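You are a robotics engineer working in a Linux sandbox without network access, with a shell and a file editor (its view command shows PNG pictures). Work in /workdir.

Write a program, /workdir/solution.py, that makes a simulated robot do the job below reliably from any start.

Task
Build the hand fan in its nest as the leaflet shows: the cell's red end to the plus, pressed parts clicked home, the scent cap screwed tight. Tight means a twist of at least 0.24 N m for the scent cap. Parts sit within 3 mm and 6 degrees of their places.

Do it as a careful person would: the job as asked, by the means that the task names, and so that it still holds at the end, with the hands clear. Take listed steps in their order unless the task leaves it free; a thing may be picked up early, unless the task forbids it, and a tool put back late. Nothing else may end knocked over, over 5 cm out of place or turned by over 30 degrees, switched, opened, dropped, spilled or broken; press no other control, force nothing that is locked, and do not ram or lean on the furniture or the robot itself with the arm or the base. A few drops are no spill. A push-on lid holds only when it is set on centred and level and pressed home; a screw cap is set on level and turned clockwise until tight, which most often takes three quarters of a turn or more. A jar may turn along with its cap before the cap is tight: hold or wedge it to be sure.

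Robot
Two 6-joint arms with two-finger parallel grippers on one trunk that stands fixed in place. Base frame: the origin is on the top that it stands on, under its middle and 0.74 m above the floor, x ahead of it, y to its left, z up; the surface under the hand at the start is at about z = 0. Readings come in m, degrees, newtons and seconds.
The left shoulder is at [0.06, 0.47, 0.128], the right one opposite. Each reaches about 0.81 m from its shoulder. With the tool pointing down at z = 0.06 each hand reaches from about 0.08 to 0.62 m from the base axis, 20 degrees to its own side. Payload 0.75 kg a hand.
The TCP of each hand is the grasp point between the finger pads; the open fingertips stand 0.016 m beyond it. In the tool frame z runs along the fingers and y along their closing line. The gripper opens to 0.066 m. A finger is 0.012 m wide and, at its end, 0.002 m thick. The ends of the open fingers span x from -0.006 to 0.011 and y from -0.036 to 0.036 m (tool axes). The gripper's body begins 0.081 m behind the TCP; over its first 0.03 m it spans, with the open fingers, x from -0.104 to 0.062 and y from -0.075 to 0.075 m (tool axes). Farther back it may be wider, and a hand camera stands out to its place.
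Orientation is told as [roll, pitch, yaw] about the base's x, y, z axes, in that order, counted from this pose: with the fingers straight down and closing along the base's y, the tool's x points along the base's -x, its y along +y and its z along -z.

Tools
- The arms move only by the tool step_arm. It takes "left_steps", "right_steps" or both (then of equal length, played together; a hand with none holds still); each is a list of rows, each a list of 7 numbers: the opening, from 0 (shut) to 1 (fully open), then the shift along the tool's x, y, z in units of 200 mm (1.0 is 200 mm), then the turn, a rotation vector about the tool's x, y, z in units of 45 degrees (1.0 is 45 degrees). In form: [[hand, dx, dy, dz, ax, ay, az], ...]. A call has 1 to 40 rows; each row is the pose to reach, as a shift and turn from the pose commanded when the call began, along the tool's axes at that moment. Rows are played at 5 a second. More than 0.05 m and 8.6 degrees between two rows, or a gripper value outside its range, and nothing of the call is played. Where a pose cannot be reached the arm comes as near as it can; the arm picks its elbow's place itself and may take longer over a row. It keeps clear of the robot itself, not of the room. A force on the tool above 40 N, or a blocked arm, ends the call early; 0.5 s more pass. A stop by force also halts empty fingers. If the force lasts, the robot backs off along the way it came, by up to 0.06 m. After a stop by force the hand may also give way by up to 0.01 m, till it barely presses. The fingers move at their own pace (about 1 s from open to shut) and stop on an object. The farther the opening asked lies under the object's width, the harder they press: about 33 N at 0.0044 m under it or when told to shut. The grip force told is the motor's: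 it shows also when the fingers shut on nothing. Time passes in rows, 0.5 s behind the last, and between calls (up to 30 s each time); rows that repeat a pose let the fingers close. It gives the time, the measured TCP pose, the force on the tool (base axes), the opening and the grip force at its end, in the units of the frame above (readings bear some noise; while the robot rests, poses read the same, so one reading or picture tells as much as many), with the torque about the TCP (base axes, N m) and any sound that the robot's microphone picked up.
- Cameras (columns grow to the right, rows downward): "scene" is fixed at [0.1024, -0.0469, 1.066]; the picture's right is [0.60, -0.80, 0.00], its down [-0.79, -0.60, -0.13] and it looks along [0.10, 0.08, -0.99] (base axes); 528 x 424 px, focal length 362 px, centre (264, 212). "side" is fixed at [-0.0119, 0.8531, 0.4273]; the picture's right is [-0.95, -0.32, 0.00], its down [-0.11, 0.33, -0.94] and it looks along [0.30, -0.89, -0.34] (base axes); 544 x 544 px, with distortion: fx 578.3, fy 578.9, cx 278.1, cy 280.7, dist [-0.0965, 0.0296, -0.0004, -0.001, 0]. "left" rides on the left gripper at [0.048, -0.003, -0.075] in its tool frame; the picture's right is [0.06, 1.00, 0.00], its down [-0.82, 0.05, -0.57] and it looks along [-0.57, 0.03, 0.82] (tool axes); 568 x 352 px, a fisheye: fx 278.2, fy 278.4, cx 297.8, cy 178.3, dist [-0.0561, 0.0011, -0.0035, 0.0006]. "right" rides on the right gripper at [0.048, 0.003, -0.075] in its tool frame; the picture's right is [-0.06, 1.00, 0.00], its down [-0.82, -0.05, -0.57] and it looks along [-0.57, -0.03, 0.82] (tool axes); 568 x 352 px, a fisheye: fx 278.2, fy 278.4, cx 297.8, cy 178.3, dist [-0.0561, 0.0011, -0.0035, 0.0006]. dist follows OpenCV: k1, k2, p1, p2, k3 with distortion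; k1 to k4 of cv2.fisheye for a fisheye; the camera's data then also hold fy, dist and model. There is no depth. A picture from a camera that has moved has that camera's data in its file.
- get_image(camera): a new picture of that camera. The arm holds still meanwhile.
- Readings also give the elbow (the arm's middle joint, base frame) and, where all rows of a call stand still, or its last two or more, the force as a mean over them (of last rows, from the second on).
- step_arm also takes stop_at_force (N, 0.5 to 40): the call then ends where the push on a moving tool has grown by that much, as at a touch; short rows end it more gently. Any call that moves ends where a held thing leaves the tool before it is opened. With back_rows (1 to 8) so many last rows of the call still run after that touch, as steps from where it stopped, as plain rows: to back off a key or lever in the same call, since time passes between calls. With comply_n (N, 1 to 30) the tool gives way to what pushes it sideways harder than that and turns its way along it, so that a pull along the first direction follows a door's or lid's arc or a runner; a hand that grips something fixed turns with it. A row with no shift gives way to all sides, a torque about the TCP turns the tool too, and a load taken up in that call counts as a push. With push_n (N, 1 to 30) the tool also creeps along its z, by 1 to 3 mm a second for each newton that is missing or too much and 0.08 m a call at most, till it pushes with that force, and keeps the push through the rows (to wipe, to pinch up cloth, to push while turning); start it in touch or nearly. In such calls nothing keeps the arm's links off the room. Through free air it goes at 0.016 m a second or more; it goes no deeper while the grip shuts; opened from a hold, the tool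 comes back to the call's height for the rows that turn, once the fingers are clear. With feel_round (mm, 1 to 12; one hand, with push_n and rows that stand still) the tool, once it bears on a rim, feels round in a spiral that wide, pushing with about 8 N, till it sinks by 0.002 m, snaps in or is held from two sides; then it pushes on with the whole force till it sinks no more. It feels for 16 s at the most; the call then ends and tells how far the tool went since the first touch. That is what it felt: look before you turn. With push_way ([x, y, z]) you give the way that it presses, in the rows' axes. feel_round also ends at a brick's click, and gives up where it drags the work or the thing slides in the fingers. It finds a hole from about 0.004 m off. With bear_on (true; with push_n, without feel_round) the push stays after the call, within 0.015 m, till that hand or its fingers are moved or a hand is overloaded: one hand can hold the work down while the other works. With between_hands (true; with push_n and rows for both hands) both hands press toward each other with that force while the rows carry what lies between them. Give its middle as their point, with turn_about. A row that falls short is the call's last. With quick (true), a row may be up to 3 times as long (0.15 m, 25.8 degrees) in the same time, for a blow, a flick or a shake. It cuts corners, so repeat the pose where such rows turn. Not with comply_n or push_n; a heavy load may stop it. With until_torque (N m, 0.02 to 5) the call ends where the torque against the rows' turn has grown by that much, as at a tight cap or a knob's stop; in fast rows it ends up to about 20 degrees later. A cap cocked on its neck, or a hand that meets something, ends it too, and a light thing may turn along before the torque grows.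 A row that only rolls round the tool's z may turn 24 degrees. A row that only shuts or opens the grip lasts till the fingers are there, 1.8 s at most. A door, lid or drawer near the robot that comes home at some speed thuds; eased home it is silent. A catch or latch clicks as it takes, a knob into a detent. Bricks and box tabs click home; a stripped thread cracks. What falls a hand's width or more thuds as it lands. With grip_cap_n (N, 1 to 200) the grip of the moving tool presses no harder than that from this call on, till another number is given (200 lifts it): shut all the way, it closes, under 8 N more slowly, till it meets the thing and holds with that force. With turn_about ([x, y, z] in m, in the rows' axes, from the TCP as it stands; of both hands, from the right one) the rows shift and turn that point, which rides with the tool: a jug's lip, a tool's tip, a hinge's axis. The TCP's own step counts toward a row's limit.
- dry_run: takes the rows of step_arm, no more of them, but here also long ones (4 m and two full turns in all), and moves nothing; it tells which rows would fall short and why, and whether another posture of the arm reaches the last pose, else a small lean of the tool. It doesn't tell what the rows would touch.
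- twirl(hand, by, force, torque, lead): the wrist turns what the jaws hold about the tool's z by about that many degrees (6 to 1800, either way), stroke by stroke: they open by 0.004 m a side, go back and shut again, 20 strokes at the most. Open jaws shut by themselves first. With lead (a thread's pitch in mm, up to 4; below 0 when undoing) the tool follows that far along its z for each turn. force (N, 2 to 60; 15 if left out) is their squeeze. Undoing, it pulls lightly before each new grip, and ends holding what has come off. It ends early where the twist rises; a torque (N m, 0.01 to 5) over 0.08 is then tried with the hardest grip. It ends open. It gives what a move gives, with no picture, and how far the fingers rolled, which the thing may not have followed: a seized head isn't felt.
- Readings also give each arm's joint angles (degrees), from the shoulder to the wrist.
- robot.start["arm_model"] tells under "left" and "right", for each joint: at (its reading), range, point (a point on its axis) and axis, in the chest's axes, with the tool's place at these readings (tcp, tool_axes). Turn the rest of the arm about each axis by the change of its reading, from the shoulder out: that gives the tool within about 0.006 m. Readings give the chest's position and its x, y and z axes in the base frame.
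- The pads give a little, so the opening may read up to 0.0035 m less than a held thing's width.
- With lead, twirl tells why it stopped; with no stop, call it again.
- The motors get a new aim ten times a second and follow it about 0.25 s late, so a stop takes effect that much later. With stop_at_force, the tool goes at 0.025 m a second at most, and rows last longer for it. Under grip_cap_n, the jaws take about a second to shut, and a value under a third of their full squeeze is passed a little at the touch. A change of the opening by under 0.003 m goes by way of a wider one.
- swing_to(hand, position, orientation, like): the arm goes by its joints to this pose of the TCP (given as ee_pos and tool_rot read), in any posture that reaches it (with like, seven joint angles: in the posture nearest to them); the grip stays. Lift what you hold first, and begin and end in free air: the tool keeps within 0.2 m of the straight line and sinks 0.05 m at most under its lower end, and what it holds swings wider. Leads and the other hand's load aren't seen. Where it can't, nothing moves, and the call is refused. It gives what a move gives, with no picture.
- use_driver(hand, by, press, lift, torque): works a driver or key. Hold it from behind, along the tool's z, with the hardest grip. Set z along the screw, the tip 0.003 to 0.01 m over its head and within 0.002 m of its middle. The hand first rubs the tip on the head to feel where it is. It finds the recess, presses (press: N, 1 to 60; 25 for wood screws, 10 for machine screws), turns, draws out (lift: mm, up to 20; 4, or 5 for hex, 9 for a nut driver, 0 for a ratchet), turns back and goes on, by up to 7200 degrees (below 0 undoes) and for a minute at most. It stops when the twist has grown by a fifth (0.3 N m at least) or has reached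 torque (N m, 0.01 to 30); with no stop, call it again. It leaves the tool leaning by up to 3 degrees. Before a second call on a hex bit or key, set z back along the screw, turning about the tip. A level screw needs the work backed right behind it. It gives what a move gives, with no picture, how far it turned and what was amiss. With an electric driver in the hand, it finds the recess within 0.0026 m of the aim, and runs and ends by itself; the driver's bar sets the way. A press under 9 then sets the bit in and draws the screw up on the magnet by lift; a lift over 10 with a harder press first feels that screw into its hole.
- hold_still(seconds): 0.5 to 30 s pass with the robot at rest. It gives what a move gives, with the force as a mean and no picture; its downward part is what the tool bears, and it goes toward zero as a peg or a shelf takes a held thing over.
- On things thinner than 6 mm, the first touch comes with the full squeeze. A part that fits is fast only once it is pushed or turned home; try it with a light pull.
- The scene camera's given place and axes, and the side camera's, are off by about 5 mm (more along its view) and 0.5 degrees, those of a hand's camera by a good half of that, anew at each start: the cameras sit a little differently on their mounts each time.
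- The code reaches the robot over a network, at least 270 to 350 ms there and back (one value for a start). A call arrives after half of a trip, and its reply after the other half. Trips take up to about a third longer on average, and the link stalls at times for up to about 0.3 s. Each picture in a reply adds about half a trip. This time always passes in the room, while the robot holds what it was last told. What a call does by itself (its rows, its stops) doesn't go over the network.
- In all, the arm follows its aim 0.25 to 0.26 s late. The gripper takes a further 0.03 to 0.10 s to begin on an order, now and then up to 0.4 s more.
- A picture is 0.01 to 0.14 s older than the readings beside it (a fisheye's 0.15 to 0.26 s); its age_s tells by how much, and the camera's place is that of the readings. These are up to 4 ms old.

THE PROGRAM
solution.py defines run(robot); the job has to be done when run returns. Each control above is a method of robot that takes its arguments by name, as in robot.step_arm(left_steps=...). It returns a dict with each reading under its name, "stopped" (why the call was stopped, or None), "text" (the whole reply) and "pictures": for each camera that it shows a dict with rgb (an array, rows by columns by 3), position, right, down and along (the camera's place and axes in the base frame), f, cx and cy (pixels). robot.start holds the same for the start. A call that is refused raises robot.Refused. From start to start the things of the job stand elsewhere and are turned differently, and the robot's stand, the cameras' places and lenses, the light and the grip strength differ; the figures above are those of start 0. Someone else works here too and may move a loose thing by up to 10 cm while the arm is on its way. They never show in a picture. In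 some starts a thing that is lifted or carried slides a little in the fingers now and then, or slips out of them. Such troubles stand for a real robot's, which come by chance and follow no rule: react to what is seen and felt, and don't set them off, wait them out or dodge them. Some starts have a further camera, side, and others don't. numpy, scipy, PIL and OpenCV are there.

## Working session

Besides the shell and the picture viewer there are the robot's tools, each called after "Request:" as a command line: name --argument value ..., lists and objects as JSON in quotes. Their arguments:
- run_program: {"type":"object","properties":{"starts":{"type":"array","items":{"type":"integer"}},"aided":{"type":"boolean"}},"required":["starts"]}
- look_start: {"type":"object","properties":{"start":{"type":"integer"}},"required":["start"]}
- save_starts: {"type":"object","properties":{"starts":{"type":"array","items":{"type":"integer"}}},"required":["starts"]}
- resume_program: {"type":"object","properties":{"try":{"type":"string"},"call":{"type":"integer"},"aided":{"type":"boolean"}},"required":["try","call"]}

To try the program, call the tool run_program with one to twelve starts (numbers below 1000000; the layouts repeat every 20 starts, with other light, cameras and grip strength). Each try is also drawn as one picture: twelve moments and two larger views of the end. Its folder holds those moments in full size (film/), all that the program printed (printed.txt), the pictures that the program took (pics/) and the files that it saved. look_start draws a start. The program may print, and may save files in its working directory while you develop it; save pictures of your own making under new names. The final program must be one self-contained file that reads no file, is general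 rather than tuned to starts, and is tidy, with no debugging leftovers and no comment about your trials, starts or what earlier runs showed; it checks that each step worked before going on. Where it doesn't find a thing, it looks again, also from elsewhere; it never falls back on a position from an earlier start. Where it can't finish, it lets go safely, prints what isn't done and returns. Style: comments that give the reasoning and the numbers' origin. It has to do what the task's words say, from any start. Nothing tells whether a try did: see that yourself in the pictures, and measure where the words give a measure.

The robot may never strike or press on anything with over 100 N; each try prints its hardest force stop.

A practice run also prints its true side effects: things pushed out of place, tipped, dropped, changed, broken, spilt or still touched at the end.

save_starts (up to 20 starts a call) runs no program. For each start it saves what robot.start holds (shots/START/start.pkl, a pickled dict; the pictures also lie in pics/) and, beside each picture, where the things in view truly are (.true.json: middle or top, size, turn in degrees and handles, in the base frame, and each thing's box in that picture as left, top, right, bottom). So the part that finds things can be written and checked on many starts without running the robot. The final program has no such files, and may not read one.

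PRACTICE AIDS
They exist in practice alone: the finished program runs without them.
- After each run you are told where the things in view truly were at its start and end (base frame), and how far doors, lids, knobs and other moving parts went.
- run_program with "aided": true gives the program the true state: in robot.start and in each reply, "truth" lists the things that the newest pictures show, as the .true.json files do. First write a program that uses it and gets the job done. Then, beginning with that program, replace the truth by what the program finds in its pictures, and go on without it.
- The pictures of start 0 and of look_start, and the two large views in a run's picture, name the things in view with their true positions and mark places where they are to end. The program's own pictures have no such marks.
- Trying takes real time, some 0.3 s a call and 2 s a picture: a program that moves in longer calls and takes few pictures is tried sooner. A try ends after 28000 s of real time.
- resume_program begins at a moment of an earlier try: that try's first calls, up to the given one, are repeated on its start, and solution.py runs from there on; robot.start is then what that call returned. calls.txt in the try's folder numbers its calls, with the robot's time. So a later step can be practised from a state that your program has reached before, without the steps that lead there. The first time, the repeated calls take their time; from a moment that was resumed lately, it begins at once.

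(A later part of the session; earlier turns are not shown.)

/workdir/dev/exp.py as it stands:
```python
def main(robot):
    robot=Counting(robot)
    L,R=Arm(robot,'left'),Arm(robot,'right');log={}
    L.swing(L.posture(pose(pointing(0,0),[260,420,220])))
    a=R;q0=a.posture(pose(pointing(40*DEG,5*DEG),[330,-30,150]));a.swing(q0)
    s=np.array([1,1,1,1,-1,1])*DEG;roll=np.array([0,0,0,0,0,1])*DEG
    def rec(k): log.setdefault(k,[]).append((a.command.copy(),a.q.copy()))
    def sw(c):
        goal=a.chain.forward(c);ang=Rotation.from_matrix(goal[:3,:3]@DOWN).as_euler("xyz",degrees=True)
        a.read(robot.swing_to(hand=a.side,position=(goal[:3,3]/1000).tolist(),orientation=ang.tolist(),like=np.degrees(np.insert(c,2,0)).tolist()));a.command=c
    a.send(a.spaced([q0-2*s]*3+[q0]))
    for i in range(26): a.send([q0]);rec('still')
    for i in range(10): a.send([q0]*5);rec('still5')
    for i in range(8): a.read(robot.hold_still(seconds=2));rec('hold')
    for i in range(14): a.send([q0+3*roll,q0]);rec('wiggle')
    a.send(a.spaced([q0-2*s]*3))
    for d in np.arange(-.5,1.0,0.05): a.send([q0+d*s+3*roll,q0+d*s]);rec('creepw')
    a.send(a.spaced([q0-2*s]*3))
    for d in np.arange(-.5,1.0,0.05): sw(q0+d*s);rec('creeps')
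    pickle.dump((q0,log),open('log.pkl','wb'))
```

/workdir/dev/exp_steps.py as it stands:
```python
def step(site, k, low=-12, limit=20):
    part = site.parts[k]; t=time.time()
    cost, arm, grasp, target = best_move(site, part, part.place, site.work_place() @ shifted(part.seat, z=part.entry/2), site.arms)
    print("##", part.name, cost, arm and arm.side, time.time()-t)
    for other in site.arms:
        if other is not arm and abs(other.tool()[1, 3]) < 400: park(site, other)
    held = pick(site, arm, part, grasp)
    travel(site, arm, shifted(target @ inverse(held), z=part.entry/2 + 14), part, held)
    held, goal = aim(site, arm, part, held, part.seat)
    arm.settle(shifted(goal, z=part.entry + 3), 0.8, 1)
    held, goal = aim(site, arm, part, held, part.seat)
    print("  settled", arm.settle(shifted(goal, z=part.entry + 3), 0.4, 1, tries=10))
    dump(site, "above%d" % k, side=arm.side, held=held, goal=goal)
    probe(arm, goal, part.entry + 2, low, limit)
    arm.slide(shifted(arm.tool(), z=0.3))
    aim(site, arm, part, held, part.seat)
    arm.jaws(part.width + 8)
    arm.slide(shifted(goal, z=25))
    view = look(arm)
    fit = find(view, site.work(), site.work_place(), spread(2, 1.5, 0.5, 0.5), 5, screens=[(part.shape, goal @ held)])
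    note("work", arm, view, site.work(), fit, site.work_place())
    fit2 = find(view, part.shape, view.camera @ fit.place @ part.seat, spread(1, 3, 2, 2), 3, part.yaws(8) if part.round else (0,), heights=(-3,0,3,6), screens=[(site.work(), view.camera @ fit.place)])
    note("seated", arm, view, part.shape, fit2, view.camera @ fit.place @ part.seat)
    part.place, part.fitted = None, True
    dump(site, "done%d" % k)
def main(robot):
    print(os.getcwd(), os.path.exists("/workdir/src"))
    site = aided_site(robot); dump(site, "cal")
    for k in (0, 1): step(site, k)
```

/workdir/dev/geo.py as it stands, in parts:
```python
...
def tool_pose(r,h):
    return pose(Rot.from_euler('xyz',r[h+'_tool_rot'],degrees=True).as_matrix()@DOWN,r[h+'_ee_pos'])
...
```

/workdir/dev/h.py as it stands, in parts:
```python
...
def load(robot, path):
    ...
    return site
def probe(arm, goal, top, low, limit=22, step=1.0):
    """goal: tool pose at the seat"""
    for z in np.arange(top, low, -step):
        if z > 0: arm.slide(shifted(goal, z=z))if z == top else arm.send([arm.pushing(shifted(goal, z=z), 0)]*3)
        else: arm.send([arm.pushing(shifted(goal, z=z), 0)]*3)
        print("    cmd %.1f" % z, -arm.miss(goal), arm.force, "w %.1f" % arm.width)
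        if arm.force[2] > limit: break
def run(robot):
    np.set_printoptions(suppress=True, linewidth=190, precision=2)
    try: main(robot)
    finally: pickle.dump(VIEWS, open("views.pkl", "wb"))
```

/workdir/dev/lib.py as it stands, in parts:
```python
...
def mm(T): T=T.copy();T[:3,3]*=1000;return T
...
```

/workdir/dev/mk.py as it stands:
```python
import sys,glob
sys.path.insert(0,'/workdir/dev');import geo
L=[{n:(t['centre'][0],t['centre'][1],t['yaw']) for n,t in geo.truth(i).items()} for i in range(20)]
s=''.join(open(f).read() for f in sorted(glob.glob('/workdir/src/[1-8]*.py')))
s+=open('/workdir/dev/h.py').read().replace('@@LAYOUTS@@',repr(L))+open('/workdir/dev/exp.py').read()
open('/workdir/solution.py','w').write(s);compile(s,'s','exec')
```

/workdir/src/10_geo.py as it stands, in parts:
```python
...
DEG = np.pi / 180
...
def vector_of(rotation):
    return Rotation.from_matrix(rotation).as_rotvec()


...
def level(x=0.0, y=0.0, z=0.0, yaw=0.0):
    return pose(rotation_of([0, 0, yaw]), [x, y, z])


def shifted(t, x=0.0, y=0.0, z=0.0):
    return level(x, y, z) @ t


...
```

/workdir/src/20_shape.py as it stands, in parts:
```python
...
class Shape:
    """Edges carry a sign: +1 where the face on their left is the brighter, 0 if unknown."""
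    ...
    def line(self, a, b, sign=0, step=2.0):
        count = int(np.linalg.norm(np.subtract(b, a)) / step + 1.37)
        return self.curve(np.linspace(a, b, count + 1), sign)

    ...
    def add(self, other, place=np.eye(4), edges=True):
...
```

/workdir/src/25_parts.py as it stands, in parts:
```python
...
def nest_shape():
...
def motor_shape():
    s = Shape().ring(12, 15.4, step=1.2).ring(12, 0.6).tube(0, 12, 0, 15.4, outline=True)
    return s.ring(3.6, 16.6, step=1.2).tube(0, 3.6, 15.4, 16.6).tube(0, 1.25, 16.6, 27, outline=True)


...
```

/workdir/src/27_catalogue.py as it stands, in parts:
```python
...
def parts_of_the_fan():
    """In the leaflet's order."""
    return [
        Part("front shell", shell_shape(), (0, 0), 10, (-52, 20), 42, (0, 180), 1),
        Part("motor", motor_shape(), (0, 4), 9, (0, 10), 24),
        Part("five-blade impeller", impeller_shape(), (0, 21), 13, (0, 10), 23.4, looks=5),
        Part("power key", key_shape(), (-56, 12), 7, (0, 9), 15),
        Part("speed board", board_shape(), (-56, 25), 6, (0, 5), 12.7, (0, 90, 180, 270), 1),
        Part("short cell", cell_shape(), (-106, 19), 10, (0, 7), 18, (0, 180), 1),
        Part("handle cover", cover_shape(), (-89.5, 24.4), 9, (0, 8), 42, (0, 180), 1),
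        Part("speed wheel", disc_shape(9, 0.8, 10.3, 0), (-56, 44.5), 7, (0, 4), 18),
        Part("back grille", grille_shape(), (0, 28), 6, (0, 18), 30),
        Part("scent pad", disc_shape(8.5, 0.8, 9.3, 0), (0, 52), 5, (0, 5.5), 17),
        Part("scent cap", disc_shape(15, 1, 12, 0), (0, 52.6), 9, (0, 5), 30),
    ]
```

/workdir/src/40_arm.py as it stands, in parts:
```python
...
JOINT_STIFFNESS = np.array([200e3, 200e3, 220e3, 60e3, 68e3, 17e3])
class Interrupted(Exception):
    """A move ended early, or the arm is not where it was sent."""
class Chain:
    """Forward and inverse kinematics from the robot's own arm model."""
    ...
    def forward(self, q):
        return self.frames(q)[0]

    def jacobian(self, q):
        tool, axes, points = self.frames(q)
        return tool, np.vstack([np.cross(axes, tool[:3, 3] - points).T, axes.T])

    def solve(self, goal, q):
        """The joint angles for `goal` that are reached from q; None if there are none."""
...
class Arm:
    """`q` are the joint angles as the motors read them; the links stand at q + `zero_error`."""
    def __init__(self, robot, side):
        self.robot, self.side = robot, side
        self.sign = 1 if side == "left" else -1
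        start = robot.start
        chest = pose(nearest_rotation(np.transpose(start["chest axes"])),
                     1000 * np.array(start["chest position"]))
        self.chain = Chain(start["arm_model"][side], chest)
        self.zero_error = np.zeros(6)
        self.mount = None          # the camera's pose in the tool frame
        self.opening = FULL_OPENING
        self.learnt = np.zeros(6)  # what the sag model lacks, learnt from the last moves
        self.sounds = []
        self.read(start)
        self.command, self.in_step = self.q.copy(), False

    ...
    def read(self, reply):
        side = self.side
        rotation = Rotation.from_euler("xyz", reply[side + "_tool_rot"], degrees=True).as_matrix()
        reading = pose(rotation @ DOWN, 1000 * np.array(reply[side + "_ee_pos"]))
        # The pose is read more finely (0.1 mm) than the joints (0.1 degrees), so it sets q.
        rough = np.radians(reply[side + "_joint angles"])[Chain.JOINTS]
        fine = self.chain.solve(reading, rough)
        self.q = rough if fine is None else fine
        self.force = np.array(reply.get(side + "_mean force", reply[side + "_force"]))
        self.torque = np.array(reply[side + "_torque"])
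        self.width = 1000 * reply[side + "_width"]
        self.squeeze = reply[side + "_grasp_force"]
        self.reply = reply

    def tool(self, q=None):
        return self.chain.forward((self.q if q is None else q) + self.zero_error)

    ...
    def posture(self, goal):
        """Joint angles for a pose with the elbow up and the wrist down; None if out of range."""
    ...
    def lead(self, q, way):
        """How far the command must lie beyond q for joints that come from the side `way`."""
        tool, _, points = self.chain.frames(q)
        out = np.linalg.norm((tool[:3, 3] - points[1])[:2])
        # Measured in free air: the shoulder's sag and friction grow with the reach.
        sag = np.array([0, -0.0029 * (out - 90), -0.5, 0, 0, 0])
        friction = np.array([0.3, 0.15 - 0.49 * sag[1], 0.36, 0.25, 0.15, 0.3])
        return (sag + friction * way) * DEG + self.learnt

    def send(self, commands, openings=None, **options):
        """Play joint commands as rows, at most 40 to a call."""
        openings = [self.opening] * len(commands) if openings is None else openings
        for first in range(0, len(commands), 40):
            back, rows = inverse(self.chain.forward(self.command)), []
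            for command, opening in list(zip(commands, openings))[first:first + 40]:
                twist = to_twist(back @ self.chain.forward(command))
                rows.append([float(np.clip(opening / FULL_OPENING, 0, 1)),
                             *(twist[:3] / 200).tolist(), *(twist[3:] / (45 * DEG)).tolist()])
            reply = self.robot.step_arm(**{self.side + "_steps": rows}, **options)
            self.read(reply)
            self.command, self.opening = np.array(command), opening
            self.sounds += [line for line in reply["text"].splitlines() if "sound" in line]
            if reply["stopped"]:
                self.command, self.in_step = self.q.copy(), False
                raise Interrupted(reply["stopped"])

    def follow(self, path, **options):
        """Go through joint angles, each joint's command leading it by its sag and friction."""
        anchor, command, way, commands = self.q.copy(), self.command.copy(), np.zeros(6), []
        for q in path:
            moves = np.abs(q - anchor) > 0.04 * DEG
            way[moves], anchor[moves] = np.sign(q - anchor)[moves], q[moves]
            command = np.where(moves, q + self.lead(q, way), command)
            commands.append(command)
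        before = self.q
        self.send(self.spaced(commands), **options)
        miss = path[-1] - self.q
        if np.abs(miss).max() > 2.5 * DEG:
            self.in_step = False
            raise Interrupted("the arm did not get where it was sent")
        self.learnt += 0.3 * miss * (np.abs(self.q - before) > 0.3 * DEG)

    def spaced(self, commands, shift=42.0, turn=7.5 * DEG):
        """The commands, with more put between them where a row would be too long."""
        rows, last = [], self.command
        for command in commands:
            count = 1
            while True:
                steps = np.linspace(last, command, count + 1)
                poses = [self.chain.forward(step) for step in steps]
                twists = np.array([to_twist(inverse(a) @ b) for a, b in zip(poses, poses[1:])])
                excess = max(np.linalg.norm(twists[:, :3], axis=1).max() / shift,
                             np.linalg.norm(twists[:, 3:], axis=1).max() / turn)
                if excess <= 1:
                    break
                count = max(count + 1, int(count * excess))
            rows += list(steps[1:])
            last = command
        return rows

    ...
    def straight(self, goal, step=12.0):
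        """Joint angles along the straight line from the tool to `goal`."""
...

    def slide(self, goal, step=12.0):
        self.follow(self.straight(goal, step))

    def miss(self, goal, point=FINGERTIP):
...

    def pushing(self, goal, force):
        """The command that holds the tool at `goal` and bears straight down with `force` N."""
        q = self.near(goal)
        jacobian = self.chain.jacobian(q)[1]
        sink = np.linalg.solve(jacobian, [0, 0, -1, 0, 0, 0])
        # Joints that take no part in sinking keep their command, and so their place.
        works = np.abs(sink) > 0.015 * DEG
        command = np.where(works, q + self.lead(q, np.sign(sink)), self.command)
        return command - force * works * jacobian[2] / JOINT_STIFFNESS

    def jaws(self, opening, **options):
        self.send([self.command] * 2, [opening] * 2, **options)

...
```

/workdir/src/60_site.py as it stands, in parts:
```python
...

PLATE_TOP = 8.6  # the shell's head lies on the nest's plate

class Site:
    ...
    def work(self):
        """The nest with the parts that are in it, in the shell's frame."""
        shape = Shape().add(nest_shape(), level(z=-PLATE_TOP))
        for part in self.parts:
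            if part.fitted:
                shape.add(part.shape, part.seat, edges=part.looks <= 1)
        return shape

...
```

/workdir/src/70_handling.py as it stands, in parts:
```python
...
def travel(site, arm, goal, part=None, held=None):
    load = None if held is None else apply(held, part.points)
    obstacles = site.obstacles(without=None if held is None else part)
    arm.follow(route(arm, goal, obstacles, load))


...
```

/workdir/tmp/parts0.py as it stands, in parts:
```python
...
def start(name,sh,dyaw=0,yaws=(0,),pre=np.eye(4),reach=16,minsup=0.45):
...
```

View /workdir/tmp/a.png

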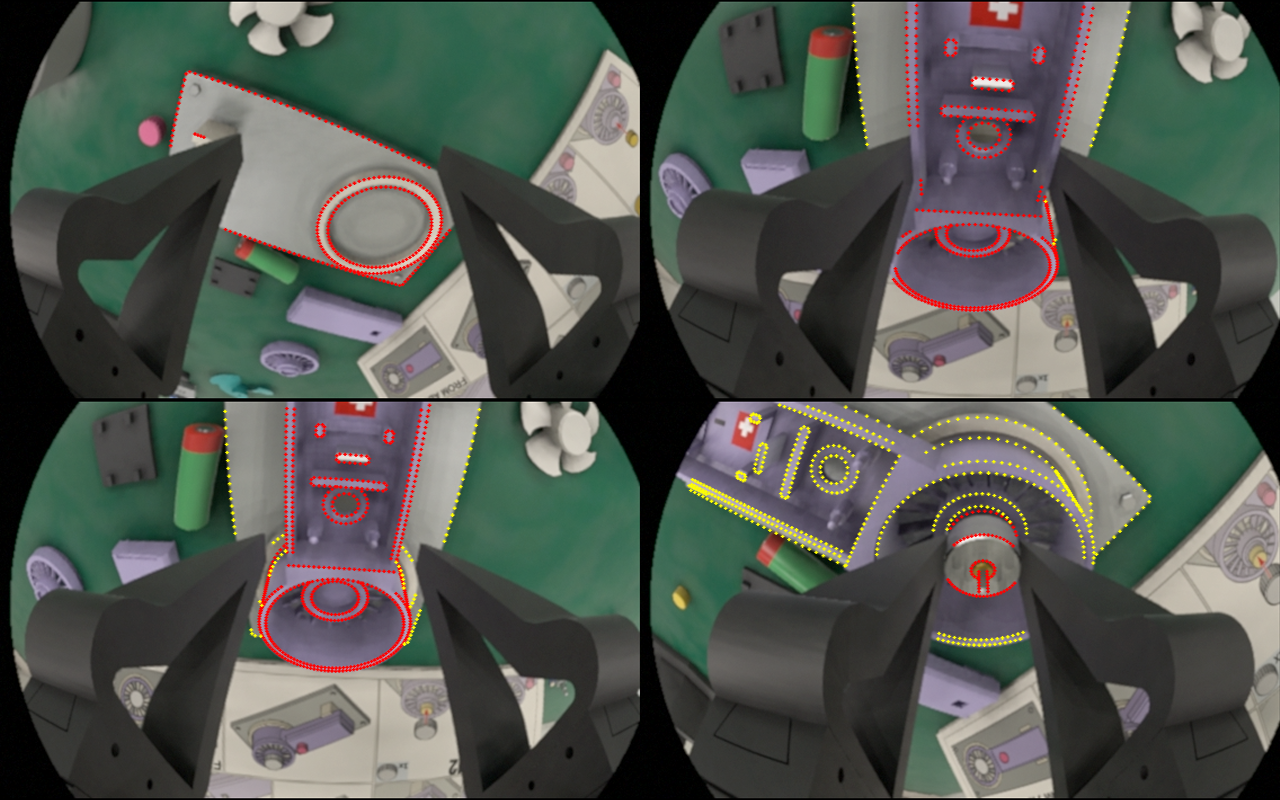

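```bash
cd /workdir; python3 - <<'E'
s=open('src/40_arm.py').read()
s=s.replace('''        self.learnt = np.zeros(6)  # what the sag model lacks, learnt from the last moves
        self.sounds = []
''','''        self.learnt = np.zeros((6, 2))  # what the model lacks of each joint's sag and friction
        self.doubt = np.tile(np.diag([0.2 * DEG, 0.15 * DEG]) ** 2, (6, 1, 1))
        self.bearing = np.zeros(6)      # the share of the command that presses down
        self.heard = []
''')
s=s.replace('''        friction = np.array([0.3, 0.15 - 0.49 * sag[1], 0.36, 0.25, 0.15, 0.3])
        return (sag + friction * way) * DEG + self.learnt
''','''        friction = np.array([0.22, 0.15 - 0.35 * sag[1], 0.3, 0.2, 0.1, 0.35])
        return sag * DEG + self.learnt[:, 0] + way * np.maximum(friction * DEG + self.learnt[:, 1], 0)

    def learn(self, miss, way, travel):
        """Kalman update after a free move: friction stays, the sag changes with the posture."""
        for k in np.flatnonzero(travel > 0.1 * DEG):
            doubt, row = self.doubt[k], np.array([1, way[k]])
            doubt[0, 0] += (0.02 * DEG + 0.004 * travel.max()) ** 2
            gain = doubt @ row / (row @ doubt @ row + (0.13 * DEG) ** 2)
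            self.learnt[k] += gain * miss[k]
            doubt -= np.outer(gain, row @ doubt)
''')
s=s.replace('''            self.sounds += [line for line in reply["text"].splitlines() if "sound" in line]
''','''''')
s=s.replace('''        self.reply = reply

''','''        self.heard += [line[7:] for line in reply["text"].splitlines() if line.startswith("heard: ")]
        self.reply = reply

''')
old=s[s.index("    def follow("):s.index("    def spaced(")]
new='''    def follow(self, path, force=None, **options):
        """Go through joint angles, each joint's command leading it by its sag and friction.

        Near or in touch, give a force: the tool then also bears straight down with so many N.
        """
        before, command = self.q, self.command - self.bearing
        self.bearing = -(force or 0) * self.chain.jacobian(path[-1])[1][2] / JOINT_STIFFNESS
        anchor, way, commands = before.copy(), np.zeros(6), []
        for q in path:
            moves = np.abs(q - anchor) > 0.04 * DEG  # the others keep their command, and so stay
            way[moves], anchor[moves] = np.sign(q - anchor)[moves], q[moves]
            command = np.where(moves, q + self.lead(q, way), command)
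            commands.append(command + self.bearing)
        self.send(self.spaced(commands), **options)
        miss = path[-1] - self.q
        if force is None:
            if np.abs(miss).max() > 2.5 * DEG:
                self.in_step = False
                raise Interrupted("the arm did not get where it was sent")
            self.learn(miss, way, np.abs(self.q - before))

'''
s=s.replace(old,new)
s=s.replace('''    def slide(self, goal, step=12.0):
        self.follow(self.straight(goal, step))
''','''    def slide(self, goal, force=None):
        self.follow(self.straight(goal), force)
''')
old=s[s.index("    def pushing("):s.index("    def jaws(")]
s=s.replace(old,'')
open('src/40_arm.py','w').write(s)
s=open('dev/h.py').read()
old=s[s.index("def probe("):s.index("def run(")]
new='''def probe(arm, goal, low, limit=16):
    F = 0
    for i in range(40):
        z = -arm.miss(goal)[2]
        arm.slide(shifted(goal, z=z - 1.5), F)
        z2 = -arm.miss(goal)[2]
        print("    F %.1f" % F, -arm.miss(goal), arm.force, "w %.1f" % arm.width)
        if F >= limit or z2 < low: break
        F = F + 2 if z - z2 < 0.5 else max(F - 2, 0)
'''
s=s.replace(old,new)
open('dev/h.py','w').write(s)
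s=open('src/27_catalogue.py').read()
s=s.replace('motor_shape(), (0, 4), 9,','motor_shape(), (0, 6.4), 7,').replace('(0, 21), 13','(0, 23), 11')
open('src/27_catalogue.py','w').write(s)
s=open('src/60_site.py').read()
s=s.replace('PLATE_TOP = 8.6','PLATE_TOP = 10.0').replace('nest_shape(), level(z=-PLATE_TOP)','nest_shape(), level(z=-9.0)')
open('src/60_site.py','w').write(s)
s=open('dev/exp_steps.py').read()
s=s.replace("probe(arm, goal, part.entry + 2, low, limit)\n    arm.slide(shifted(arm.tool(), z=0.3))","probe(arm, goal, low, limit)\n    arm.slide(shifted(arm.tool(), z=-0.3), 0)")
s=s.replace("low=-12, limit=20","low=-8, limit=16").replace('    print(os.getcwd(), os.path.exists("/workdir/src"))\n','').replace("for k in (0, 1)","for k in (0, 1, 2, 3)")
s=s.replace("    part.place, part.fitted = None, True\n","    part.place, part.fitted = None, True\n    print('  learnt', np.degrees(arm.learnt.T).ravel())\n")
open('dev/exp.py','w').write(s)
E
python3 dev/mk.py
```

```text
(no output)
```

Request:
run_program --starts '[9]' --aided true

```text
start 9: the program ran to its end; ended at 324 s after 250 calls; force stops 0; side effects: none; picture: runs/013_start9/film.png
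truly, at the start (base frame, m): front shell middle [0.147, 0.288, 0.017], turned -159.0 degrees; power key middle [0.172, 0.159, 0.006], turned 163.0 degrees; speed board middle [0.425, 0.206, 0.014], turned 32.0 degrees; scent pad middle [0.128, -0.226, 0.005], turned 64.0 degrees; motor middle [0.331, 0.216, 0.014], turned -30.0 degrees; five-blade impeller middle [0.189, 0.045, 0.008], turned -148.0 degrees; short cell middle [0.24, -0.129, 0.009], turned 74.0 degrees; handle cover middle [0.33, -0.175, 0.01], turned -93.0 degrees; speed wheel middle [0.132, -0.057, 0.006], turned 111.0 degrees; back grille middle [0.312, -0.291, 0.015], turned 87.0 degrees; scent cap middle [0.169, -0.358, 0.007], turned -110.0 degrees; hand fan leaflet middle [0.489, -0.06, 0.133], turned -90.0 degrees; short cell rest middle [0.22, -0.175, 0.004], turned 0.0 degrees; three-blade propeller middle [0.284, -0.469, 0.01], turned -70.0 degrees
truly, at the end (base frame, m): front shell middle [0.248, -0.06, 0.027], turned -90.0 degrees; power key middle [0.245, -0.06, 0.028], turned 52.0 degrees; speed board middle [0.425, 0.206, 0.014], turned 32.0 degrees; scent pad middle [0.128, -0.226, 0.005], turned 64.0 degrees; motor middle [0.3, -0.06, 0.03], turned -52.0 degrees; five-blade impeller middle [0.3, -0.06, 0.042], turned -164.0 degrees; short cell middle [0.24, -0.129, 0.009], turned 74.0 degrees; handle cover middle [0.33, -0.175, 0.01], turned -93.0 degrees; speed wheel middle [0.132, -0.057, 0.006], turned 111.0 degrees; back grille middle [0.312, -0.291, 0.015], turned 87.0 degrees; scent cap middle [0.169, -0.358, 0.007], turned -110.0 degrees; short cell rest middle [0.22, -0.175, 0.004], turned 0.0 degrees; three-blade propeller middle [0.284, -0.469, 0.01], turned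 -70.0 degrees; speed knob middle [0.18, -0.5, 0.007], turned -90.0 degrees; hand fan leaflet middle [0.489, -0.06, 0.133], turned -90.0 degrees; battery lid middle [0.175, -0.585, 0.009], turned -88.0 degrees
42 0.2 ]
  learnt [ 0.07 -0.01 -0.12 -0.   -0.09  0.11  0.03  0.16  0.18 -0.06  0.    0.01]
== checkpoint done2 call 191
## power key 3.062893918684509 left 1.326735258102417
  v41 l power key sup 0.88 n 81 [ 3.4  -0.81 -0.01  0.14 -0.26  0.56] [0.21 0.17 0.76 0.65 0.66 5.11]
  v42 l power key sup 0.80 n 81 [ 0.35  0.04 -0.52  0.19 -0.26  0.07] [0.18 0.17 0.58 0.65 0.65 5.99]
  miss [-0.47  0.4   0.01]
  width 13.299999999999999 23.3
  v43 l power key held sup 0.49 n 37 [ 0.45  0.23  0.56 -0.03  0.02 -0.  ] [0.21 0.24 0.79 0.98 0.98 2.  ]
  v44 l power key held sup 0.49 n 37 [-0.03  0.25  0.21 -0.08  0.04  0.  ] [0.22 0.27 0.47 0.69 0.69 1.  ]
  v45 l work sup 0.67 n 392 [ 0.05  0.43  0.86 -0.98 -0.13  0.27] [0.08 0.07 0.23 0.13 0.1  0.06]
  v46 l power key held sup 0.34 n 35 [-0.05 -0.13  0.    0.02 -0.01  0.  ] [0.25 0.26 0.49 0.69 0.69 1.  ]
  v47 l work sup 0.61 n 395 [-0.11  0.4   0.27 -0.97  0.04  0.34] [0.08 0.06 0.2  0.12 0.09 0.05]
  settled False
== checkpoint above3 call 225
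    F 0.0 [ 0.77 -1.35  9.13] [  3.6 -11.5  -1.2] w 13.4
    F 2.0 [ 0.31 -1.77  6.93] [  4.5 -13.5  -0.7] w 13.4
    F 0.0 [ 0.24 -0.67  7.11] [ 2.1 -4.4 -0.8] w 13.4
    F 2.0 [-0.23  0.24  2.53] [-0.9  5.   1.7] w 13.4
    F 0.0 [ 0.26 -1.48  1.93] [  4.8 -15.2  -1.2] w 13.4
    F 0.0 [ 0.17 -1.61  2.03] [  4.2 -13.5  -0.7] w 13.4
    F 2.0 [-0.27 -1.08  0.64] [ 2.2 -5.4 -0.5] w 13.4
    F 0.0 [-0.37 -0.87  0.74] [ 0.6 -1.4 -2. ] w 13.4
    F 2.0 [ 0.   -1.44 -0.16] [ 2.7 -8.7 -0.6] w 13.4
    F 0.0 [-0.13 -1.43 -0.06] [ 1.2 -1.7  4.5] w 13.4
    F 2.0 [-0.16 -1.3  -0.06] [-2.2 10.8  4.2] w 13.4
    F 4.0 [-0.16 -1.3  -0.06] [-0.3  1.6  1. ] w 13.4
    F 6.0 [-0.21 -1.22 -0.17] [1.3 0.4 3.7] w 13.4
    F 8.0 [-0.55 -0.85 -0.18] [ 1.1 -0.9 13.9] w 13.4
    F 10.0 [-0.61 -0.78 -0.19] [ 1.  -7.6 18.2] w 13.4
    F 12.0 [-0.57 -0.81 -0.28] [-3.3  8.4 17.3] w 13.4
    F 14.0 [-0.59 -0.81 -0.25] [ 0.9 -6.1 12.8] w 13.4
    F 16.0 [-0.58 -0.86 -0.35] [-1.9  5.4 14. ] w 13.4
  v48 l power key held sup 0.69 n 36 [ 0.21  0.14  0.19 -0.04  0.06  0.  ] [0.21 0.21 0.45 0.69 0.69 1.  ]
  v49 l work sup 0.68 n 366 [-0.43 -0.82  0.29 -0.04  0.1  -0.41] [0.07 0.06 0.18 0.11 0.08 0.05]
  v50 l work sup 0.73 n 524 [ 0.67 -0.12  0.37  0.25 -0.17  0.05] [0.08 0.06 0.2  0.12 0.09 0.04]
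  v51 l seated sup 1.00 n 57 [-0.31 -0.1  -2.81  0.44 -0.23 -0.03] [0.44 0.32 0.86 1.52 1.6  2.  ]
  learnt [-0.01  0.17 -0.63  0.1   0.08 -0.05  0.12  0.14  0.18 -0.15  0.04 -0.11]
== checkpoint done3 call 250
```

```bash
cd /workdir; sed -n '/checkpoint cal/,$p' runs/013_start9/printed.txt | cut -c1-200
```

```text
== checkpoint cal call 46
## front shell 2.320776449307921 left 0.1781010627746582
  v8 l front shell sup 0.86 n 582 [ 1.79 -3.42  0.1   0.06  0.15  0.18] [0.09 0.07 0.09 0.16 0.09 0.04]
  v9 l front shell sup 0.85 n 571 [-0.14  0.    0.02  0.02  0.    0.05] [0.08 0.06 0.07 0.14 0.07 0.04]
  miss [-0.37  0.04  0.22]
  width 41.099999999999994 22.4
  v10 l front shell held sup 0.83 n 457 [ 0.7  -0.21  1.37  0.02 -0.34 -0.22] [0.08 0.08 0.07 0.14 0.06 0.04]
  v11 l front shell held sup 0.72 n 468 [-0.18  0.03 -0.39 -0.13  0.4   0.05] [0.09 0.09 0.08 0.17 0.08 0.04]
  v12 l work sup 0.97 n 39 [-0.   -0.21  0.45 -0.    0.   -0.01] [2.   0.28 0.39 0.5  0.32 0.17]
  v13 l front shell held sup 0.71 n 466 [-0.04 -0.04 -0.15 -0.14  0.11  0.01] [0.09 0.09 0.08 0.16 0.07 0.04]
  v14 l work sup 0.97 n 40 [ 0.01  0.05  0.26 -0.03 -0.07  0.03] [1.08 0.27 0.39 0.47 0.31 0.17]
  settled True
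== checkpoint above0 call 69
    F 0.0 [-0.01 -0.83 11.41] [ 1.9 -4.7  2.6] w 41.1
    F 0.0 [-0.01 -0.82 10.91] [-0.5  3.1  0.5] w 41.1
    F 2.0 [-0.01 -0.47  8.71] [-2.3  9.9  0.1] w 41.1
    F 0.0 [ 0.13 -1.14  7.11] [ 1.  -5.   2.7] w 41.1
    F 0.0 [ 0.03 -1.04  6.81] [ 2.2 -4.   1.8] w 41.1
    F 2.0 [ 0.13 -1.02  6.31] [-2.2 11.2  1.3] w 41.1
    F 4.0 [-0.55  0.21  1.26] [  4.2 -10.2   9.1] w 41.1
    F 2.0 [-0.34 -0.47  0.82] [  4.4 -14.8   2.6] w 41.1
    F 4.0 [-0.34 -0.57  0.82] [-3.3  9.4  7.6] w 41.1
    F 6.0 [-0.35 -0.55  0.82] [-3.9 11.5 10.4] w 41.1
    F 8.0 [-0.35 -0.55  0.82] [-1.   4.3 14. ] w 41.1
    F 10.0 [-0.35 -0.55  0.72] [-0.7  0.5 16.2] w 41.1
    F 12.0 [-0.34 -0.47  0.72] [-2.9  5.6 18. ] w 41.1
    F 14.0 [-0.34 -0.47  0.72] [-1.2 -2.  22.5] w 41.1
    F 16.0 [-0.34 -0.47  0.72] [ 1.3 -7.9 26.8] w 41.1
  v15 l front shell held sup 0.72 n 464 [-0.33  0.11 -0.72  0.14  0.78  0.02] [0.09 0.08 0.08 0.15 0.07 0.04]
  v16 l work sup 0.97 n 37 [-0.72 -0.13  0.42 -0.04  0.01 -0.05] [1.15 0.29 0.38 0.47 0.29 0.17]
  v17 l work sup 0.95 n 65 [ 0.13  0.12  0.39 -0.24  0.03 -0.  ] [0.53 0.17 0.25 0.36 0.22 0.11]
  v18 l seated sup 0.86 n 551 [-0.37 -1.02  0.07 -0.27  0.5  -0.25] [0.1  0.09 0.09 0.18 0.1  0.04]
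  learnt [-0.06 -0.06 -0.22 -0.12 -0.02  0.02  0.06  0.12  0.15 -0.14  0.03 -0.11]
== checkpoint done0 call 91
## motor 1.372464318585775 left 0.6741471290588379
  v19 l motor sup 0.77 n 137 [-1.92  0.21  0.45 -0.25  0.11  2.49] [0.15 0.33 0.51 0.57 0.52 5.09]
  v20 l motor sup 0.78 n 137 [ 0.12  0.28  0.42 -0.18  0.04  0.04] [0.15 0.31 0.4  0.53 0.52 6.  ]
  miss [ 0.5  -0.51 -0.14]
  width 22.700000000000003 22.8
  v21 l motor held sup 0.71 n 94 [ 0.1   0.17 -0.19 -0.14 -0.05 -0.  ] [0.2  0.43 0.45 0.57 0.59 2.  ]
  v22 l motor held sup 0.77 n 95 [-0.   -0.07 -0.07 -0.08  0.18  0.  ] [0.11 0.29 0.31 0.45 0.38 1.  ]
  v23 l work sup 0.70 n 571 [0.26 0.06 0.76 0.6  0.03 0.07] [0.05 0.06 0.09 0.08 0.09 0.06]
  v24 l motor held sup 0.78 n 94 [-0.02 -0.05 -0.08 -0.03 -0.03 -0.  ] [0.11 0.31 0.32 0.46 0.39 1.  ]
  v25 l work sup 0.63 n 554 [ 0.21 -0.02  1.02  0.49  0.03  0.13] [0.05 0.06 0.09 0.08 0.09 0.06]
  settled True
== checkpoint above1 call 116
    F 0.0 [0.28 0.37 7.62] [  6.6 -15.5  -0.8] w 22.7
    F 0.0 [-0.12  0.87  6.41] [  7.1 -15.9  -0.6] w 22.7
    F 0.0 [0.7  0.98 4.46] [-0.5  3.6  1.9] w 22.7
    F 0.0 [-0.35 -0.94  3.63] [-3.7  6.6  0.1] w 22.7
    F 0.0 [-0.23  1.1   0.3 ] [-3.7  6.9 -0.1] w 22.7
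    F 0.0 [ 0.8  -0.9   0.66] [ 0.4 -1.4  3.3] w 22.7
   [123] step_arm None ['heard: snap']
    F 2.0 [ 0.5  -0.29 -0.72] [ 3.6 -6.3  7.8] w 22.7
    F 0.0 [ 0.33  0.12 -0.71] [0.9 0.2 3.9] w 22.7
    F 2.0 [ 0.44  0.01 -0.7 ] [ 2.1 -7.   9.9] w 22.7
    F 4.0 [ 0.47 -0.21 -0.71] [-1.   3.6  8.7] w 22.7
    F 6.0 [ 0.47 -0.11 -0.71] [ 3.7 -8.8 14.6] w 22.7
    F 8.0 [ 0.47 -0.13 -0.77] [-4.3 10.3 10.2] w 22.7
    F 10.0 [ 0.39 -0.15 -0.78] [  5.3 -12.2  10.3] w 22.7
    F 12.0 [ 0.47 -0.11 -0.81] [ 2.3 -3.1  9.7] w 22.7
    F 14.0 [ 0.19 -0.17 -2.36] [-1.9  5.3 17.8] w 22.6
    F 12.0 [ 0.19 -0.17 -2.46] [ 2.4 -5.6 10.5] w 22.6
    F 14.0 [ 0.16 -0.03 -2.49] [ 0.1  0.5 10.4] w 22.6
    F 16.0 [ 0.07  0.05 -3.26] [-4.2  9.3 19.9] w 22.6
  v26 l motor held sup 0.54 n 94 [-0.03 -0.96  0.98 -0.57  0.13  0.  ] [0.12 0.31 0.38 0.56 0.4  1.  ]
  v27 l work sup 0.71 n 521 [ 0.41 -0.1   1.07 -0.29 -0.21  0.14] [0.04 0.05 0.07 0.07 0.07 0.06]
  v28 l work sup 0.74 n 594 [-0.71  0.45  1.04  0.24 -0.37  0.17] [0.04 0.06 0.09 0.09 0.09 0.06]
  v29 l seated sup 0.95 n 122 [ 0.08 -0.38 -0.66 -1.26  0.13 -0.17] [0.2  0.34 0.45 0.73 0.54 1.99]
  learnt [-0.22  0.09 -0.18 -0.08 -0.   -0.06  0.07  0.12  0.2  -0.14  0.04 -0.11]
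== checkpoint done1 call 141
## five-blade impeller 1.469751832707277e-07 right 0.6414766311645508
  v30 r five-blade impeller sup 0.96 n 161 [1.34 3.15 4.51 0.06 0.13 2.62] [0.14 0.1  0.36 0.39 0.38 0.19]
  v31 r five-blade impeller sup 0.89 n 149 [ 0.1  -0.02  0.01  0.   -0.21  0.01] [0.14 0.1  0.33 0.37 0.36 0.18]
  miss [ 0.3  -0.77  0.04]
  width 22.599999999999998 22.2
  v32 r five-blade impeller held sup 0.94 n 104 [-0.27 -0.49  0.22 -0.36 -0.49 -0.2 ] [0.14 0.12 0.29 0.48 0.42 0.22]
  v33 r five-blade impeller held sup 0.88 n 103 [-0.09 -0.04 -0.1  -0.02  0.25  0.02] [0.14 0.11 0.27 0.45 0.39 0.23]
  v34 r work sup 0.56 n 650 [-1.19 -0.47  1.41  0.04 -0.22  0.06] [0.06 0.06 0.14 0.12 0.14 0.07]
  v35 r five-blade impeller held sup 0.86 n 104 [-0.04 -0.04 -0.01 -0.02  0.17  0.03] [0.13 0.11 0.27 0.46 0.42 0.21]
  v36 r work sup 0.57 n 610 [-1.25 -0.36  1.51 -0.06 -0.16 -0.04] [0.05 0.06 0.13 0.11 0.12 0.07]
  settled True
== checkpoint above2 call 165
    F 0.0 [-0.57  0.34 12.05] [-5.  -9.4 -1. ] w 22.6
    F 0.0 [-0.12  1.61 11.43] [ 0.1 -0.4  3. ] w 22.6
    F 0.0 [ 0.29  0.94 10.84] [0.2 0.7 2.9] w 22.6
    F 0.0 [0.28 0.23 9.94] [-0.7  0.1  2.9] w 22.6
    F 0.0 [0.5  0.65 9.73] [0.4 0.2 4.6] w 22.6
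    F 2.0 [-0.97 -0.47  5.56] [0.2 1.9 3.6] w 22.6
    F 0.0 [-0.18  0.31  3.87] [-6.2 -8.9 -0.3] w 22.6
   [173] step_arm None ['heard: snap']
    F 0.0 [0.27 0.33 2.46] [2.  5.2 6.7] w 22.6
    F 0.0 [0.27 0.33 2.46] [0.8 2.8 8.4] w 22.6
    F 2.0 [0.29 0.35 2.45] [-1.9 -1.9  8.1] w 22.6
    F 4.0 [0.29 0.45 2.45] [ 2.   1.9 14. ] w 22.6
    F 6.0 [0.3  0.37 2.44] [-1.5 -1.2 13.5] w 22.6
    F 8.0 [0.34 0.49 2.48] [-6.  -7.5 13.8] w 22.6
    F 10.0 [0.29 0.25 2.35] [ 3.3  6.  10.7] w 22.6
    F 12.0 [0.3  0.37 1.95] [-3.6 -5.5 19.8] w 22.6
    F 14.0 [0.43 0.36 1.29] [-5.4 -7.6 19.7] w 22.7
    F 12.0 [0.51 0.27 1.25] [ 2.3  3.7 14.3] w 22.6
    F 14.0 [0.49 0.35 1.25] [-5.8 -7.9 19.6] w 22.6
    F 16.0 [0.4  0.34 1.15] [ 0.   1.8 26.2] w 22.6
  v37 r five-blade impeller held sup 0.92 n 104 [-0.14  0.01  0.54  0.09 -0.21 -0.35] [0.13 0.11 0.27 0.44 0.37 0.22]
  v38 r work sup 0.62 n 582 [-0.38  0.26  0.8  -0.53  0.25  0.35] [0.05 0.06 0.11 0.1  0.11 0.07]
  v39 r work sup 0.69 n 631 [-0.62  0.14  0.55 -0.87  0.02  0.14] [0.05 0.06 0.11 0.11 0.12 0.07]
  v40 r seated sup 0.95 n 145 [-0.37 -0.67  2.99  0.34 -0.67 54.75] [0.17 0.09 0.37 0.5  0.42 0.2 ]
  learnt [ 0.07 -0.01 -0.12 -0.   -0.09  0.11  0.03  0.16  0.18 -0.06  0.    0.01]
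== checkpoint done2 call 191
## power key 3.062893918684509 left 1.326735258102417
  v41 l power key sup 0.88 n 81 [ 3.4  -0.81 -0.01  0.14 -0.26  0.56] [0.21 0.17 0.76 0.65 0.66 5.11]
  v42 l power key sup 0.80 n 81 [ 0.35  0.04 -0.52  0.19 -0.26  0.07] [0.18 0.17 0.58 0.65 0.65 5.99]
  miss [-0.47  0.4   0.01]
  width 13.299999999999999 23.3
  v43 l power key held sup 0.49 n 37 [ 0.45  0.23  0.56 -0.03  0.02 -0.  ] [0.21 0.24 0.79 0.98 0.98 2.  ]
  v44 l power key held sup 0.49 n 37 [-0.03  0.25  0.21 -0.08  0.04  0.  ] [0.22 0.27 0.47 0.69 0.69 1.  ]
  v45 l work sup 0.67 n 392 [ 0.05  0.43  0.86 -0.98 -0.13  0.27] [0.08 0.07 0.23 0.13 0.1  0.06]
  v46 l power key held sup 0.34 n 35 [-0.05 -0.13  0.    0.02 -0.01  0.  ] [0.25 0.26 0.49 0.69 0.69 1.  ]
  v47 l work sup 0.61 n 395 [-0.11  0.4   0.27 -0.97  0.04  0.34] [0.08 0.06 0.2  0.12 0.09 0.05]
  settled False
== checkpoint above3 call 225
    F 0.0 [ 0.77 -1.35  9.13] [  3.6 -11.5  -1.2] w 13.4
    F 2.0 [ 0.31 -1.77  6.93] [  4.5 -13.5  -0.7] w 13.4
    F 0.0 [ 0.24 -0.67  7.11] [ 2.1 -4.4 -0.8] w 13.4
    F 2.0 [-0.23  0.24  2.53] [-0.9  5.   1.7] w 13.4
    F 0.0 [ 0.26 -1.48  1.93] [  4.8 -15.2  -1.2] w 13.4
    F 0.0 [ 0.17 -1.61  2.03] [  4.2 -13.5  -0.7] w 13.4
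    F 2.0 [-0.27 -1.08  0.64] [ 2.2 -5.4 -0.5] w 13.4
    F 0.0 [-0.37 -0.87  0.74] [ 0.6 -1.4 -2. ] w 13.4
    F 2.0 [ 0.   -1.44 -0.16] [ 2.7 -8.7 -0.6] w 13.4
    F 0.0 [-0.13 -1.43 -0.06] [ 1.2 -1.7  4.5] w 13.4
    F 2.0 [-0.16 -1.3  -0.06] [-2.2 10.8  4.2] w 13.4
    F 4.0 [-0.16 -1.3  -0.06] [-0.3  1.6  1. ] w 13.4
    F 6.0 [-0.21 -1.22 -0.17] [1.3 0.4 3.7] w 13.4
    F 8.0 [-0.55 -0.85 -0.18] [ 1.1 -0.9 13.9] w 13.4
    F 10.0 [-0.61 -0.78 -0.19] [ 1.  -7.6 18.2] w 13.4
    F 12.0 [-0.57 -0.81 -0.28] [-3.3  8.4 17.3] w 13.4
    F 14.0 [-0.59 -0.81 -0.25] [ 0.9 -6.1 12.8] w 13.4
    F 16.0 [-0.58 -0.86 -0.35] [-1.9  5.4 14. ] w 13.4
  v48 l power key held sup 0.69 n 36 [ 0.21  0.14  0.19 -0.04  0.06  0.  ] [0.21 0.21 0.45 0.69 0.69 1.  ]
  v49 l work sup 0.68 n 366 [-0.43 -0.82  0.29 -0.04  0.1  -0.41] [0.07 0.06 0.18 0.11 0.08 0.05]
  v50 l work sup 0.73 n 524 [ 0.67 -0.12  0.37  0.25 -0.17  0.05] [0.08 0.06 0.2  0.12 0.09 0.04]
  v51 l seated sup 1.00 n 57 [-0.31 -0.1  -2.81  0.44 -0.23 -0.03] [0.44 0.32 0.86 1.52 1.6  2.  ]
  learnt [-0.01  0.17 -0.63  0.1   0.08 -0.05  0.12  0.14  0.18 -0.15  0.04 -0.11]
== checkpoint done3 call 250
```

```bash
cd /workdir; cat > tmp/j2.py <<'E'
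exec(open('dev/lib.py').read())
for run,st in (('004_start0',0),('007_start9',9)):
    class R: start=pickle.load(open(f'shots/{st}/start.pkl','rb'))
    L=pickle.load(open(f'runs/{run}/log.pkl','rb'))
    if isinstance(L,tuple): L=L[0]
    for h in ('left','right'):
        a=Arm(R,h);D=[];Q=[]
        for l in L:
            if l['hand']!=h: continue
            r=l['read'];raw=np.radians(r[h+'_joint angles'])[Chain.JOINTS]
            T=mm(oldgeo.tool_pose(r,h));F=a.chain.forward(raw)
            D.append(np.r_[T[:3,3]-F[:3,3],np.degrees(vector_of(T[:3,:3]@F[:3,:3].T))]);Q.append(np.degrees(a.chain.solve(T,raw)-raw))
        print(run,h,len(D),np.mean(D,0),np.std(D,0),'q',np.mean(Q,0),np.std(Q,0))
print(R.start['arm_model']['left'])
E
python3 tmp/j2.py
```

```text
004_start0 left 27 [ 0.07  0.02  0.03 -0.01 -0.   -0.01] [0.23 0.26 0.21 0.05 0.05 0.05] q [-0.01 -0.   -0.01  0.02  0.   -0.04] [0.04 0.04 0.05 0.06 0.05 0.07]
004_start0 right 30 [ 0.16 -0.02  0.04  0.01 -0.02  0.01] [0.23 0.19 0.28 0.05 0.05 0.04] q [-0.01  0.   -0.01 -0.01 -0.   -0.01] [0.03 0.05 0.07 0.06 0.06 0.07]
007_start9 left 44 [-0.01 -0.12 -0.19  0.01  0.02  0.  ] [0.2  0.25 0.2  0.05 0.05 0.05] q [ 0.    0.06 -0.03  0.   -0.01  0.01] [0.05 0.06 0.11 0.07 0.07 0.09]
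007_start9 right 62 [-0.04 -0.06 -0.03  0.01 -0.01  0.01] [0.26 0.22 0.27 0.05 0.06 0.04] q [ 0.   -0.02  0.03  0.   -0.03 -0.01] [0.03 0.04 0.05 0.05 0.05 0.06]
{'at': [41.8, 12.26, 0.0, 75.88, 0.08, 93.18, 41.55], 'range': [[-175.0, 175.0], [-104.0, 70.0], [0.0, 0.0], [2.0, 178.0], [-175.0, 175.0], [-105.0, 126.0], [-175.0, 175.0]], 'point': [[0.06, 0.47, -0.048], [0.06, 0.47, 0.0], [0.06, 0.47, 0.0], [0.1509, 0.3888, 0.2806], [0.2999, 0.2555, 0.2871], [0.3744, 0.1889, 0.2903], [0.3725, 0.1904, 0.1856]], 'axis': [[0.0, 0.0, -1.0], [0.6665, 0.7455, 0.0], [0.0, 0.0, 0.0], [0.6665, 0.7455, 0.0], [-0.7451, 0.6662, -0.0325], [0.6666, 0.7455, -0.0014], [0.018, -0.0142, 0.9997]], 'slides': [False, False, False, False, False, False, False], 'tcp': [0.3709, 0.1918, 0.0906], 'tool_axes': [[-0.9998, 0.0035, 0.0173], [0.0037, 0.9999, 0.0141], [-0.0172, 0.0142, -0.9998]]}
```

```bash
cd /workdir; python3 - <<'E'
s=open('src/40_arm.py').read()
old=s[s.index("        # The pose is read more finely"):s.index("        self.force =")]
new='''        # Joints (to 0.1 degrees) and pose (to 0.1 mm and degrees) together give q more finely.
        q = np.radians(reply[side + "_joint angles"])[Chain.JOINTS]
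        tool, jacobian = self.chain.jacobian(q)
        error = np.r_[reading[:3, 3] - tool[:3, 3], vector_of(reading[:3, :3] @ tool[:3, :3].T)]
        weighted = jacobian.T * np.repeat([1, 1 / DEG ** 2], 3)
        self.q = q + np.linalg.solve(weighted @ jacobian + np.eye(6) / DEG ** 2, weighted @ error)
'''
s=s.replace(old,new)
open('src/40_arm.py','w').write(s)
s=open('src/60_site.py').read()
s=s.replace("shape = Shape().add(nest_shape(), level(z=-9.0))","shape = Shape().add(nest_shape(), level(z=-9.0), edges=not self.parts[0].fitted)")
open('src/60_site.py','w').write(s)
s=open('dev/h.py').read()
s=s.replace("arm.slide(shifted(goal, z=z - 1.5), F)","arm.slide(shifted(goal, z=z - 1.5) if np.hypot(*arm.miss(goal)[:2]) > 0.8 and F == 0 else shifted(arm.tool(), z=-1.5), F)")
open('dev/h.py','w').write(s)
s=open('src/27_catalogue.py').read()
s=s.replace('(0, 23), 11','(0, 24.5), 10')
open('src/27_catalogue.py','w').write(s)
s=open('dev/exp.py').read()
s=s[:s.index('def main')]+'''def main(robot):
    site, more = load(robot, "/workdir/runs/013_start9/state_done3.pkl")
    for k in (4, 5, 6): step(site, k, limit=14)
'''
open('dev/exp.py','w').write(s)
E
python3 dev/mk.py
```

```text
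(no output)
```

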